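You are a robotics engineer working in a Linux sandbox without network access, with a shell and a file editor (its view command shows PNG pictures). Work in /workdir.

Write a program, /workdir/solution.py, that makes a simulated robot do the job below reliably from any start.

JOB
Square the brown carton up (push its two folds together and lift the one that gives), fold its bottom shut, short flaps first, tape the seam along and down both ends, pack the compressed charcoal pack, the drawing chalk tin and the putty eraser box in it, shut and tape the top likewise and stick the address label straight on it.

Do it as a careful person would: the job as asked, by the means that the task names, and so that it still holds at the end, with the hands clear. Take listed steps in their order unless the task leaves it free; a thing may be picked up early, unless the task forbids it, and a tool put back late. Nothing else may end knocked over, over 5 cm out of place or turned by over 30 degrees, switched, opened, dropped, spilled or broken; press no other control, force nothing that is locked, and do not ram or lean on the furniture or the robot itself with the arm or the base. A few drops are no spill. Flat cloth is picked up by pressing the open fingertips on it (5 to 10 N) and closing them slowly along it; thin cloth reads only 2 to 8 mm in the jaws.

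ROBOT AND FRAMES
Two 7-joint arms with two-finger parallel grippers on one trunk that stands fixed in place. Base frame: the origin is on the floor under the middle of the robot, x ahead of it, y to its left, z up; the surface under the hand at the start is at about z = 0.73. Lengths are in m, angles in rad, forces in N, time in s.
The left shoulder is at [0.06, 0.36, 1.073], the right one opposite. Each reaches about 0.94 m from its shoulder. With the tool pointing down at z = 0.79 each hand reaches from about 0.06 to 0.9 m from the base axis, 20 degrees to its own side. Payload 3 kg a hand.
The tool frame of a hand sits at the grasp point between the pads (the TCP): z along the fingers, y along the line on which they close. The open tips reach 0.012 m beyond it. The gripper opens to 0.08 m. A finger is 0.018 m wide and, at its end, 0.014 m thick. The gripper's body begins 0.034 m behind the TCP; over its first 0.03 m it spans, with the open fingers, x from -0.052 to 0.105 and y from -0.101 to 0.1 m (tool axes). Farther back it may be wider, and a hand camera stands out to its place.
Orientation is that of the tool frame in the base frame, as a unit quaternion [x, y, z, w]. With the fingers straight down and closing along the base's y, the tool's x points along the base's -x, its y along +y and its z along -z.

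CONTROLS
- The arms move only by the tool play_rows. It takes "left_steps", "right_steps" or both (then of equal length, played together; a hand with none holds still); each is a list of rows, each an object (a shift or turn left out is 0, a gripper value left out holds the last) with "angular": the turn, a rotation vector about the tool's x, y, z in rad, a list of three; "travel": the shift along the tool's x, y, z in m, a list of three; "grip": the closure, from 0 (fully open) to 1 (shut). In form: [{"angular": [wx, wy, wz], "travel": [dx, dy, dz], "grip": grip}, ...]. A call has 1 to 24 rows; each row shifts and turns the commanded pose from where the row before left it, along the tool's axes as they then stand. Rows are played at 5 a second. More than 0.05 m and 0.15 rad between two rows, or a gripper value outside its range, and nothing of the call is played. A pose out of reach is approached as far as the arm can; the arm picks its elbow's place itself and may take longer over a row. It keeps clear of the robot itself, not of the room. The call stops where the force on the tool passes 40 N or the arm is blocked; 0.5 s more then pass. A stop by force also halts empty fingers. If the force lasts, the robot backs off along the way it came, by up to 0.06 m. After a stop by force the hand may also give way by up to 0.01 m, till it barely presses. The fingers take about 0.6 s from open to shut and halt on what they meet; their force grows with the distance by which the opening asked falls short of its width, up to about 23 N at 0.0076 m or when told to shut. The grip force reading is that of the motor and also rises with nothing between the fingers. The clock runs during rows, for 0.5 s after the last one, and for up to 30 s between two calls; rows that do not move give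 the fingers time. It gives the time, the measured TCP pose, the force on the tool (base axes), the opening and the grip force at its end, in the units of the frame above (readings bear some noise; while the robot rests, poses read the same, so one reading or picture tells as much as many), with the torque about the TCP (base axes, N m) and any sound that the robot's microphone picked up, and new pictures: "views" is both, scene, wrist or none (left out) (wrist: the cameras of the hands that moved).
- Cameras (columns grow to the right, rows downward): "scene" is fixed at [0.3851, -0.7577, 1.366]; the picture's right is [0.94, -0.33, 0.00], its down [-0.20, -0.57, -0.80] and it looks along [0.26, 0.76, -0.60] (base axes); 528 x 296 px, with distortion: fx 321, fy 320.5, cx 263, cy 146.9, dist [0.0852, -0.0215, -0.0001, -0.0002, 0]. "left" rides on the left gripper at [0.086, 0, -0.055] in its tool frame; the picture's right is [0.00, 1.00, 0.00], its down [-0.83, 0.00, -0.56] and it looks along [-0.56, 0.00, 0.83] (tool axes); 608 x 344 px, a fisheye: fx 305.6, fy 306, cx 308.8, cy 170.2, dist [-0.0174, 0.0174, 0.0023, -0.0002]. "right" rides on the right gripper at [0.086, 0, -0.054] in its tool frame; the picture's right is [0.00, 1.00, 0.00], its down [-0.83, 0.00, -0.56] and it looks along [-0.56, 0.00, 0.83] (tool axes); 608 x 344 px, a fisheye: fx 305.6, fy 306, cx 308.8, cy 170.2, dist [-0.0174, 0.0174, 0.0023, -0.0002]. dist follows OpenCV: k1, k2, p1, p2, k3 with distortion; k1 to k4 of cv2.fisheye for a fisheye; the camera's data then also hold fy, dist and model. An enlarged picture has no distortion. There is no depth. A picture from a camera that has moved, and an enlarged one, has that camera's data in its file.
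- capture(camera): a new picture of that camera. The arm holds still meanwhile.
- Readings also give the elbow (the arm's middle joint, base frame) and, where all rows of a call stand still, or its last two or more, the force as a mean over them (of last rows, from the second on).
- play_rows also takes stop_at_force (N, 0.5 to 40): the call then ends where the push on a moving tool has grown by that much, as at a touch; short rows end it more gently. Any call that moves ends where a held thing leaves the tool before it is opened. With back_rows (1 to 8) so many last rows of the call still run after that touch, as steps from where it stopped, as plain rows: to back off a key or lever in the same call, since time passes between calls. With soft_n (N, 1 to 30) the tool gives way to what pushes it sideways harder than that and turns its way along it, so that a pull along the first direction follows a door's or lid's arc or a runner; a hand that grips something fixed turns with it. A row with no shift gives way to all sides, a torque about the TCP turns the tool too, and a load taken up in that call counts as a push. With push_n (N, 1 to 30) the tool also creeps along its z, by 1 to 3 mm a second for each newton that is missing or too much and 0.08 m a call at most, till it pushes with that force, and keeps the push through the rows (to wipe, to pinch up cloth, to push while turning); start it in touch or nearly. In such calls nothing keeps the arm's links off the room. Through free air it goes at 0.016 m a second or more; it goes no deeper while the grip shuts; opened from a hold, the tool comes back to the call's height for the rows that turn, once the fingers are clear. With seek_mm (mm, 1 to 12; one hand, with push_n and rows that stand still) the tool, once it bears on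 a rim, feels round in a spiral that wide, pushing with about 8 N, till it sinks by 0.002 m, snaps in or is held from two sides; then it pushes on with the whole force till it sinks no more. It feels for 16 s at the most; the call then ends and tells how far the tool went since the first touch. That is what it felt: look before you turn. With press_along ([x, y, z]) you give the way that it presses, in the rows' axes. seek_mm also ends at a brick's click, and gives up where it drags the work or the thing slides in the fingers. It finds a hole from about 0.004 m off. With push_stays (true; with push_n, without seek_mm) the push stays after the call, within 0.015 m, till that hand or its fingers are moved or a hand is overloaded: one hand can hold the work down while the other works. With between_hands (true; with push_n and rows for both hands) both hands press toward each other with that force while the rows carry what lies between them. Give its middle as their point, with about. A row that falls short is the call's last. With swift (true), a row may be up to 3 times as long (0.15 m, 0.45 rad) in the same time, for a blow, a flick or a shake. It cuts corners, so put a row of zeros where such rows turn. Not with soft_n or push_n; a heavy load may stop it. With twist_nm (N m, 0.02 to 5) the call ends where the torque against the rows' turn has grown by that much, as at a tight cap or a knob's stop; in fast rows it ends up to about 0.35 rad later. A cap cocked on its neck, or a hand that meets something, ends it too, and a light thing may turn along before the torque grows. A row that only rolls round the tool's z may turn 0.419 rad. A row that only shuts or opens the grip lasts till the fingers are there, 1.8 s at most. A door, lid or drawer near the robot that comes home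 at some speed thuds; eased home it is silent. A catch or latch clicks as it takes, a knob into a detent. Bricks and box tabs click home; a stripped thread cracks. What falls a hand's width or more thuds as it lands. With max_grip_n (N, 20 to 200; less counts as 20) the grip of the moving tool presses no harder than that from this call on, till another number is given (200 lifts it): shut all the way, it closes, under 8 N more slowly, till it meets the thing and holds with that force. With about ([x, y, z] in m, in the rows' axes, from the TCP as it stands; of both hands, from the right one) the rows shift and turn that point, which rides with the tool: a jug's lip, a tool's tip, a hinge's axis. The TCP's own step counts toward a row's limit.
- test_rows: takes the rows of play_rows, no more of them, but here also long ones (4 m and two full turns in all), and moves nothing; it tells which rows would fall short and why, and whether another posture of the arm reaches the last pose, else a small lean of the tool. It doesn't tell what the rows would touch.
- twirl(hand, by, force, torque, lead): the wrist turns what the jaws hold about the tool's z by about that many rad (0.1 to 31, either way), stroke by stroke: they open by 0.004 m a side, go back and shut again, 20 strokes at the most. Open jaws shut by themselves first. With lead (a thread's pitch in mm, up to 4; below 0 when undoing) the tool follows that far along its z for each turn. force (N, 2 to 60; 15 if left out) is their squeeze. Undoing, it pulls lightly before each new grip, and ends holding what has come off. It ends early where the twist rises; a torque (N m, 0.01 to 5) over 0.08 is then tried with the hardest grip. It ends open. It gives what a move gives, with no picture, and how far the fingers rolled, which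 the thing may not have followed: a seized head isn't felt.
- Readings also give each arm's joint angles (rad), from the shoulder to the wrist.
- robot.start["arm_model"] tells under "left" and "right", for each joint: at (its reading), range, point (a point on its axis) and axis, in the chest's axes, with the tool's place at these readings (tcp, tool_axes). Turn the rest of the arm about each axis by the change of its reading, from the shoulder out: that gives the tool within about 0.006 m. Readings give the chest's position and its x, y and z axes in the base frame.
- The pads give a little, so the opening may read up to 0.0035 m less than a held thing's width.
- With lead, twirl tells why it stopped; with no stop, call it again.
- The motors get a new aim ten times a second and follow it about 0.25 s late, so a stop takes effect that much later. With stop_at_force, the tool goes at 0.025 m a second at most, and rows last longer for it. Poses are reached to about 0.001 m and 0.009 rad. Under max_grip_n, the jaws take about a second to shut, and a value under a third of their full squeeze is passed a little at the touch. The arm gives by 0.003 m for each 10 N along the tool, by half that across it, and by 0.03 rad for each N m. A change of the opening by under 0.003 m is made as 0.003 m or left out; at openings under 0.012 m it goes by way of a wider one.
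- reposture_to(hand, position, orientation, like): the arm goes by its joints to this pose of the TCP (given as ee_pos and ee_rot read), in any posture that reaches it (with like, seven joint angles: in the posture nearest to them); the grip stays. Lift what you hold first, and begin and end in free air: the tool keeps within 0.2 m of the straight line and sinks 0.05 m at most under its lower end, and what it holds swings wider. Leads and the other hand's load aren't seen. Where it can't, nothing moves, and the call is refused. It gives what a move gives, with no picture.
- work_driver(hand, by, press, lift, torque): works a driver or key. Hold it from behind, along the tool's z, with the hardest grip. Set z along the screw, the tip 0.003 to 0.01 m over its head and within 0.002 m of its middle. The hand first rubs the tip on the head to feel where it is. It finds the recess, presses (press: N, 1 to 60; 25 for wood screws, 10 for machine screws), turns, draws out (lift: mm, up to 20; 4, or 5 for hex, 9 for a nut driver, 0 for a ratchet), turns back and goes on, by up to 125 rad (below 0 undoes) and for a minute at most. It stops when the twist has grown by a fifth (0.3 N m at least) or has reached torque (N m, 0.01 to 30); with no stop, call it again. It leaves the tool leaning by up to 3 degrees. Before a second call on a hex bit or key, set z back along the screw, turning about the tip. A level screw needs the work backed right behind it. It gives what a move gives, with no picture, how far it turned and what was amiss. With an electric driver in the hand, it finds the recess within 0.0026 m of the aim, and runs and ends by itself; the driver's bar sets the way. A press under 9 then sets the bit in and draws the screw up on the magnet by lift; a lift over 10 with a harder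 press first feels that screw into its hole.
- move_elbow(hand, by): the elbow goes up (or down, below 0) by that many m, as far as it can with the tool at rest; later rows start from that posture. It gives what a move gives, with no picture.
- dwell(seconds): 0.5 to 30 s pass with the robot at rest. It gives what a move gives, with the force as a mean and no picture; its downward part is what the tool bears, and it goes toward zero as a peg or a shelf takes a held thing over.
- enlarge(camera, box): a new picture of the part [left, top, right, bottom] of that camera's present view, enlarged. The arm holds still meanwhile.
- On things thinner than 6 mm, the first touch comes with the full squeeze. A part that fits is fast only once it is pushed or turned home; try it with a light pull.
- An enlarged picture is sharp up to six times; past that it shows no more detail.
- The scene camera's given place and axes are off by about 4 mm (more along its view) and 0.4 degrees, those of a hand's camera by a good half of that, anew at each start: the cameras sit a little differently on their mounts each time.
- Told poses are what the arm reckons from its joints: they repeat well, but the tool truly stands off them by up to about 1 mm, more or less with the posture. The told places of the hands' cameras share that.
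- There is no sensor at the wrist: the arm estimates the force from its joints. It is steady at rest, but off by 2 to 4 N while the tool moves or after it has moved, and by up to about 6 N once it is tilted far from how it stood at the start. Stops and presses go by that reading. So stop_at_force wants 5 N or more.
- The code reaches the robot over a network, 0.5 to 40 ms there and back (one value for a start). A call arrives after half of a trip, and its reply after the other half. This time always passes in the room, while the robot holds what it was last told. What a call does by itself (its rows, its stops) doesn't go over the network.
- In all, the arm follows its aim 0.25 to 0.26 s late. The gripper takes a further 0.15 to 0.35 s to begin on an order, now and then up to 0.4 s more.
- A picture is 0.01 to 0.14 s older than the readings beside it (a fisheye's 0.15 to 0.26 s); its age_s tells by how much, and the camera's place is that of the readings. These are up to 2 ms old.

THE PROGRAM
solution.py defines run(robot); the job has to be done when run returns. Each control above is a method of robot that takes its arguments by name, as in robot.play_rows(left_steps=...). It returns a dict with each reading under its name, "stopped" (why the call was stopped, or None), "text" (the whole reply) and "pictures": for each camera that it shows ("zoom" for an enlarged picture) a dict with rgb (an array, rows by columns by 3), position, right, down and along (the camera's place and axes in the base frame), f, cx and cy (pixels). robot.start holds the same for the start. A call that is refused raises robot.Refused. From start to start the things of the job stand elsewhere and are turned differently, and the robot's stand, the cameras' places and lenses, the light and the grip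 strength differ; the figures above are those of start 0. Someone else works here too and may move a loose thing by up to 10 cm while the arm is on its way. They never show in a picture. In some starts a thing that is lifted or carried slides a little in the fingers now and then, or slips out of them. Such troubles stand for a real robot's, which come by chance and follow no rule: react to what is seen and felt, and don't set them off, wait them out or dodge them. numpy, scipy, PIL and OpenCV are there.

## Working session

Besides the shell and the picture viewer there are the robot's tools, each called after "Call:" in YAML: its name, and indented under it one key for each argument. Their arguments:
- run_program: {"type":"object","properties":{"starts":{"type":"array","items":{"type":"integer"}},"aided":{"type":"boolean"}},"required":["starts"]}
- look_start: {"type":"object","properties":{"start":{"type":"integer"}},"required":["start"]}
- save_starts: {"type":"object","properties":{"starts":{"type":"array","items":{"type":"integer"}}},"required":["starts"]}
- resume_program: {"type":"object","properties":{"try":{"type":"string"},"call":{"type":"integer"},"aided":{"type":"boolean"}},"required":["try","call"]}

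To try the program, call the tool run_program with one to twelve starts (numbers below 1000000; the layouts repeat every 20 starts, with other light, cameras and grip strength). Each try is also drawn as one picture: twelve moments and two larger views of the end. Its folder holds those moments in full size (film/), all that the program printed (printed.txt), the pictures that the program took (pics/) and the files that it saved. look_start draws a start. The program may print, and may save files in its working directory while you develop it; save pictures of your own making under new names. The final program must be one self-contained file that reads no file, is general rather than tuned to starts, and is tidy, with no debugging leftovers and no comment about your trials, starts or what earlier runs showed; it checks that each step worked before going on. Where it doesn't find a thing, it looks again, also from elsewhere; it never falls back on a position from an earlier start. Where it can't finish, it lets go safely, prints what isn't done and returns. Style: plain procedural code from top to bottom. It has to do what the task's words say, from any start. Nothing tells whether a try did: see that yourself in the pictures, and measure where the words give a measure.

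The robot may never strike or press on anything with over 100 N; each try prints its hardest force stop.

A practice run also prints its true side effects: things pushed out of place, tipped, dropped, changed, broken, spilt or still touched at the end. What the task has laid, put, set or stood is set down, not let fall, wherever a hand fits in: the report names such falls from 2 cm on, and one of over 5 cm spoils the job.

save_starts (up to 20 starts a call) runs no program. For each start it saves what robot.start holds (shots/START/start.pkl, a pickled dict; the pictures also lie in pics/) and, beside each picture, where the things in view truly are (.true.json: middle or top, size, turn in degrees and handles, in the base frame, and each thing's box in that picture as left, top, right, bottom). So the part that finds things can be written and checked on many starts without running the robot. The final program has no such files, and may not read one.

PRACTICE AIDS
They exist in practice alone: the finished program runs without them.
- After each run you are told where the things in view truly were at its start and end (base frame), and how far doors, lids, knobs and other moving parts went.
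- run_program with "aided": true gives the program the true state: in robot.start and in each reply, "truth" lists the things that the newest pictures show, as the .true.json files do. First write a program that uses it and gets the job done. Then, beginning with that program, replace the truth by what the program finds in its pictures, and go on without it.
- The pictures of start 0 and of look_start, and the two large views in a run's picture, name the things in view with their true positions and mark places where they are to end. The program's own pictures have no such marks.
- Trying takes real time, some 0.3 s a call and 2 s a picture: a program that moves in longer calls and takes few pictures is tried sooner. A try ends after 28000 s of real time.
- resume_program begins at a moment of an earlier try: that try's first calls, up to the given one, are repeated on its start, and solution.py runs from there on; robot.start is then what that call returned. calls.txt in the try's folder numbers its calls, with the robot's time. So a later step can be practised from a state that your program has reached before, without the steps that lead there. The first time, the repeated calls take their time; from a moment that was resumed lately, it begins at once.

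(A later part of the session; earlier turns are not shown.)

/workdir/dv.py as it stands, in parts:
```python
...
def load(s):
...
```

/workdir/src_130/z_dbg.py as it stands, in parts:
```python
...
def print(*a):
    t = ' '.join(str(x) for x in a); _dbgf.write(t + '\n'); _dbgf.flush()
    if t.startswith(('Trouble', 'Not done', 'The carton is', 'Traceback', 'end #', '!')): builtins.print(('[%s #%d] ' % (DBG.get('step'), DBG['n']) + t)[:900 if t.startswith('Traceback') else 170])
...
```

View /workdir/v/a.png

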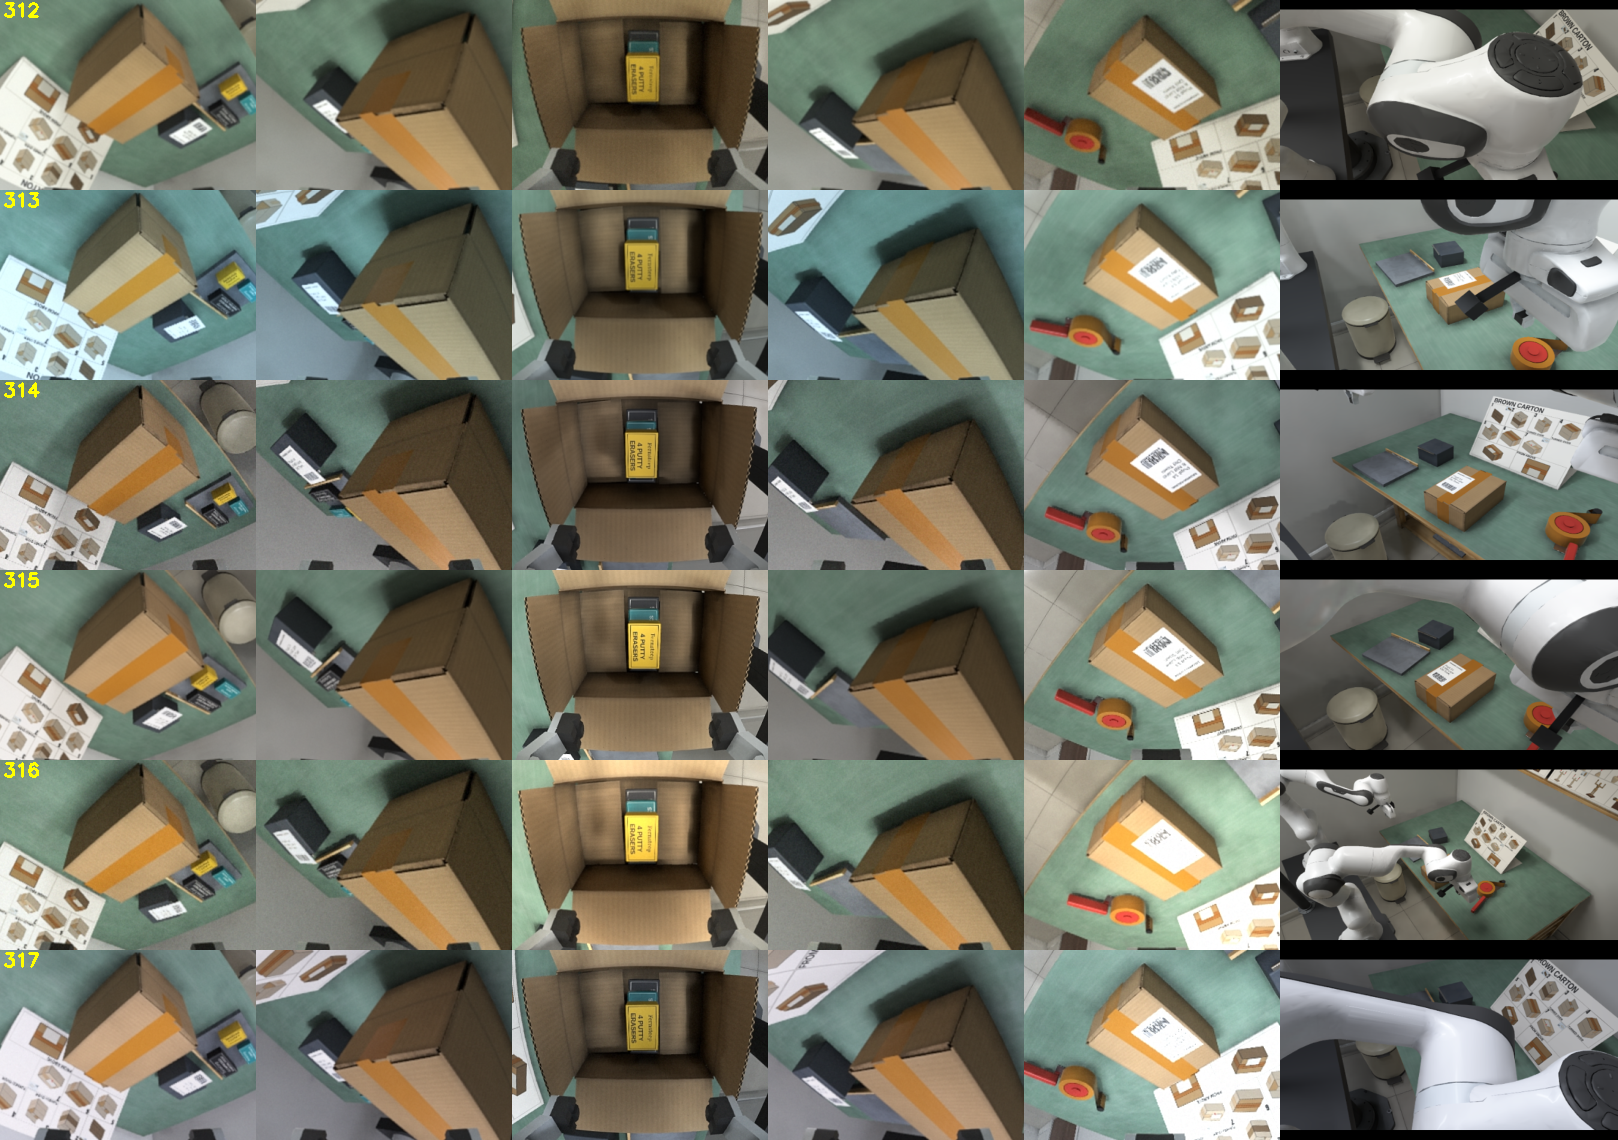

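View /workdir/v/b.png

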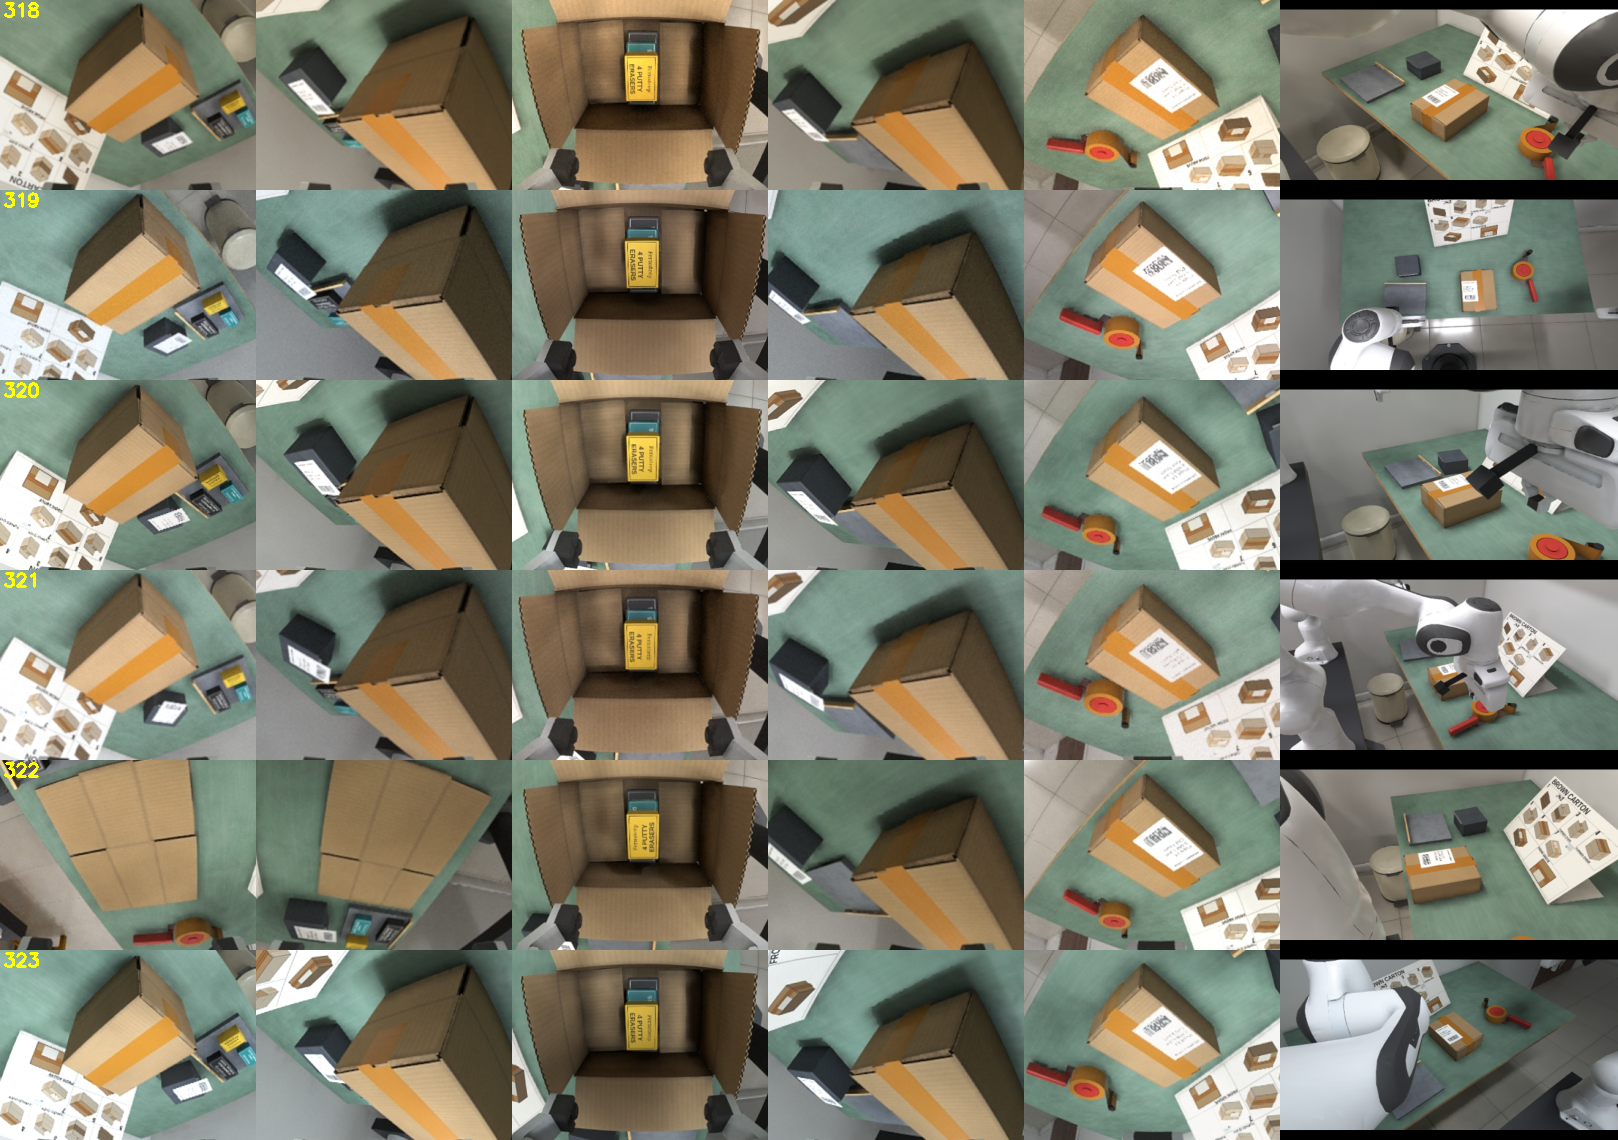

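```bash
cd /workdir && cat > /tmp/c322.py <<'E'
import glob,json,cv2,numpy as np
rows=[]
for d in glob.glob('/workdir/runs/140_*322')+glob.glob('/workdir/runs/138_*302'):
    J=[(f,json.load(open(f))) for f in sorted(glob.glob(d+'/pics/*.json'),key=lambda f:int(f.split('/')[-1].split('_')[0])) if not f.endswith('true.json')]
    far=[i for i,(f,j) in enumerate(J) if f.endswith('right.json') and j['along'][0]<-0.2 and j['position'][0]>0.75 and j['position'][2]<1.08 and j['along'][2]<-0.1 and j['along'][1]>0.2 and j['position'][1]<-0.28]
    print(d,[J[i][0].split('/')[-1] for i in far])
    t=[]
    for i in (far[-2]-1,far[-2],far[-1]-1,far[-1]):
        a=cv2.imread(J[i][0][:-4]+'png')[0:300,110:500].copy()
        cv2.putText(a,d[-3:]+' '+J[i][0].split('/')[-1],(3,16),0,0.55,(0,255,255),2); t.append(a)
    rows.append(np.hstack(t))
cv2.imwrite('/workdir/v/d.png',np.vstack(rows))
E
python3 /tmp/c322.py; for d in runs/140_*; do echo "== $d"; cat $d/printed.txt | tail -5; done; wc -l solution.py; grep -n "open(\|pickle\|imwrite\|truth" solution.py | head
```

```text
/workdir/runs/140_start322 ['010_right.json', '216_right.json', '470_right.json']
/workdir/runs/138_start302 ['014_right.json', '212_right.json', '453_right.json']
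== runs/140_start312
The carton is packed, taped and labelled.
== runs/140_start313
The carton is packed, taped and labelled.
== runs/140_start314
The carton is packed, taped and labelled.
== runs/140_start315
The carton is packed, taped and labelled.
== runs/140_start316
Trouble: the chalk tin slipped out of the jaws
The carton is packed, taped and labelled.
== runs/140_start317
The carton is packed, taped and labelled.
== runs/140_start318
The carton is packed, taped and labelled.
== runs/140_start319
The carton is packed, taped and labelled.
== runs/140_start320
The carton is packed, taped and labelled.
== runs/140_start321
The carton is packed, taped and labelled.
== runs/140_start322
The carton is packed, taped and labelled.
== runs/140_start323
The carton is packed, taped and labelled.
1711 solution.py
943:def break_folds_open(near, lean):
982:    expect(any(break_folds_open(near, lean) for lean in (25, 20, 30)), "neither fold of the flat carton gives")
```

View /workdir/v/d.png

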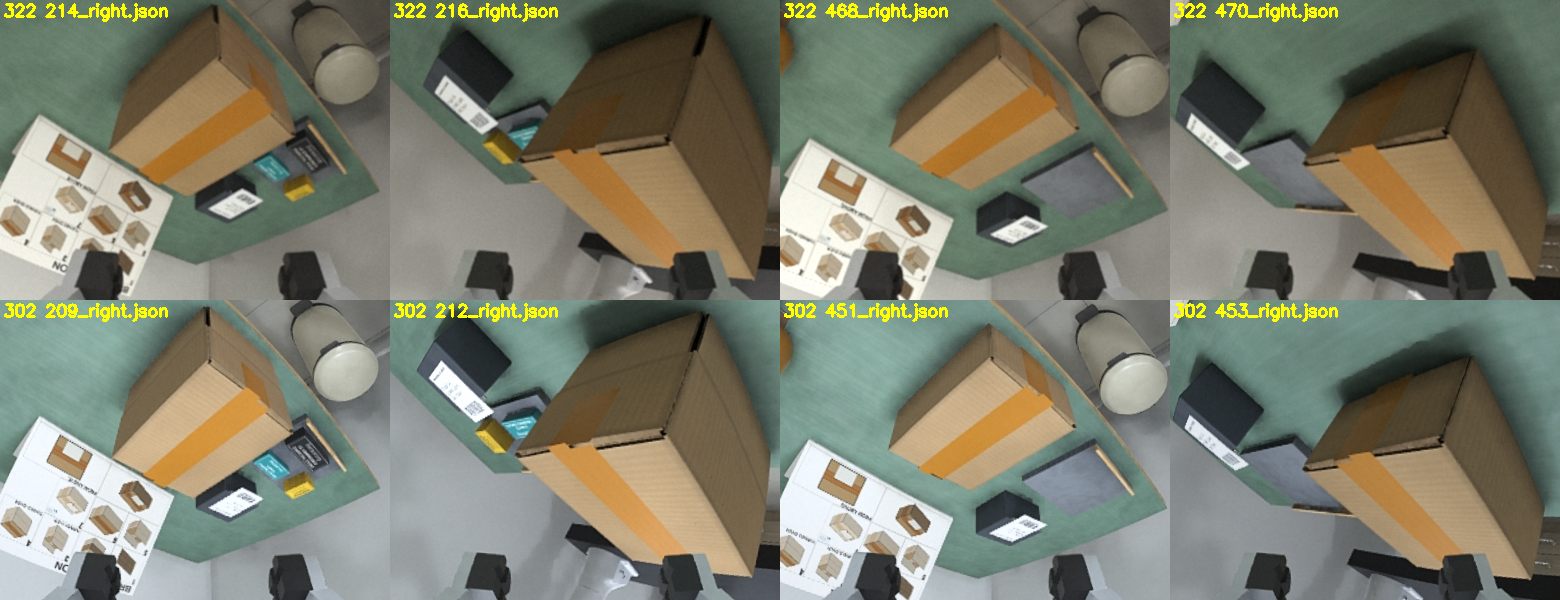

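```bash
cd /workdir && cmp solution.py cand_140.py && python3 -c "import ast;ast.parse(open('solution.py').read());print('ok')"; ls runs/140_start316
```

```text
ok
calls.txt
film
film.png
pics
printed.txt
solution.py
```

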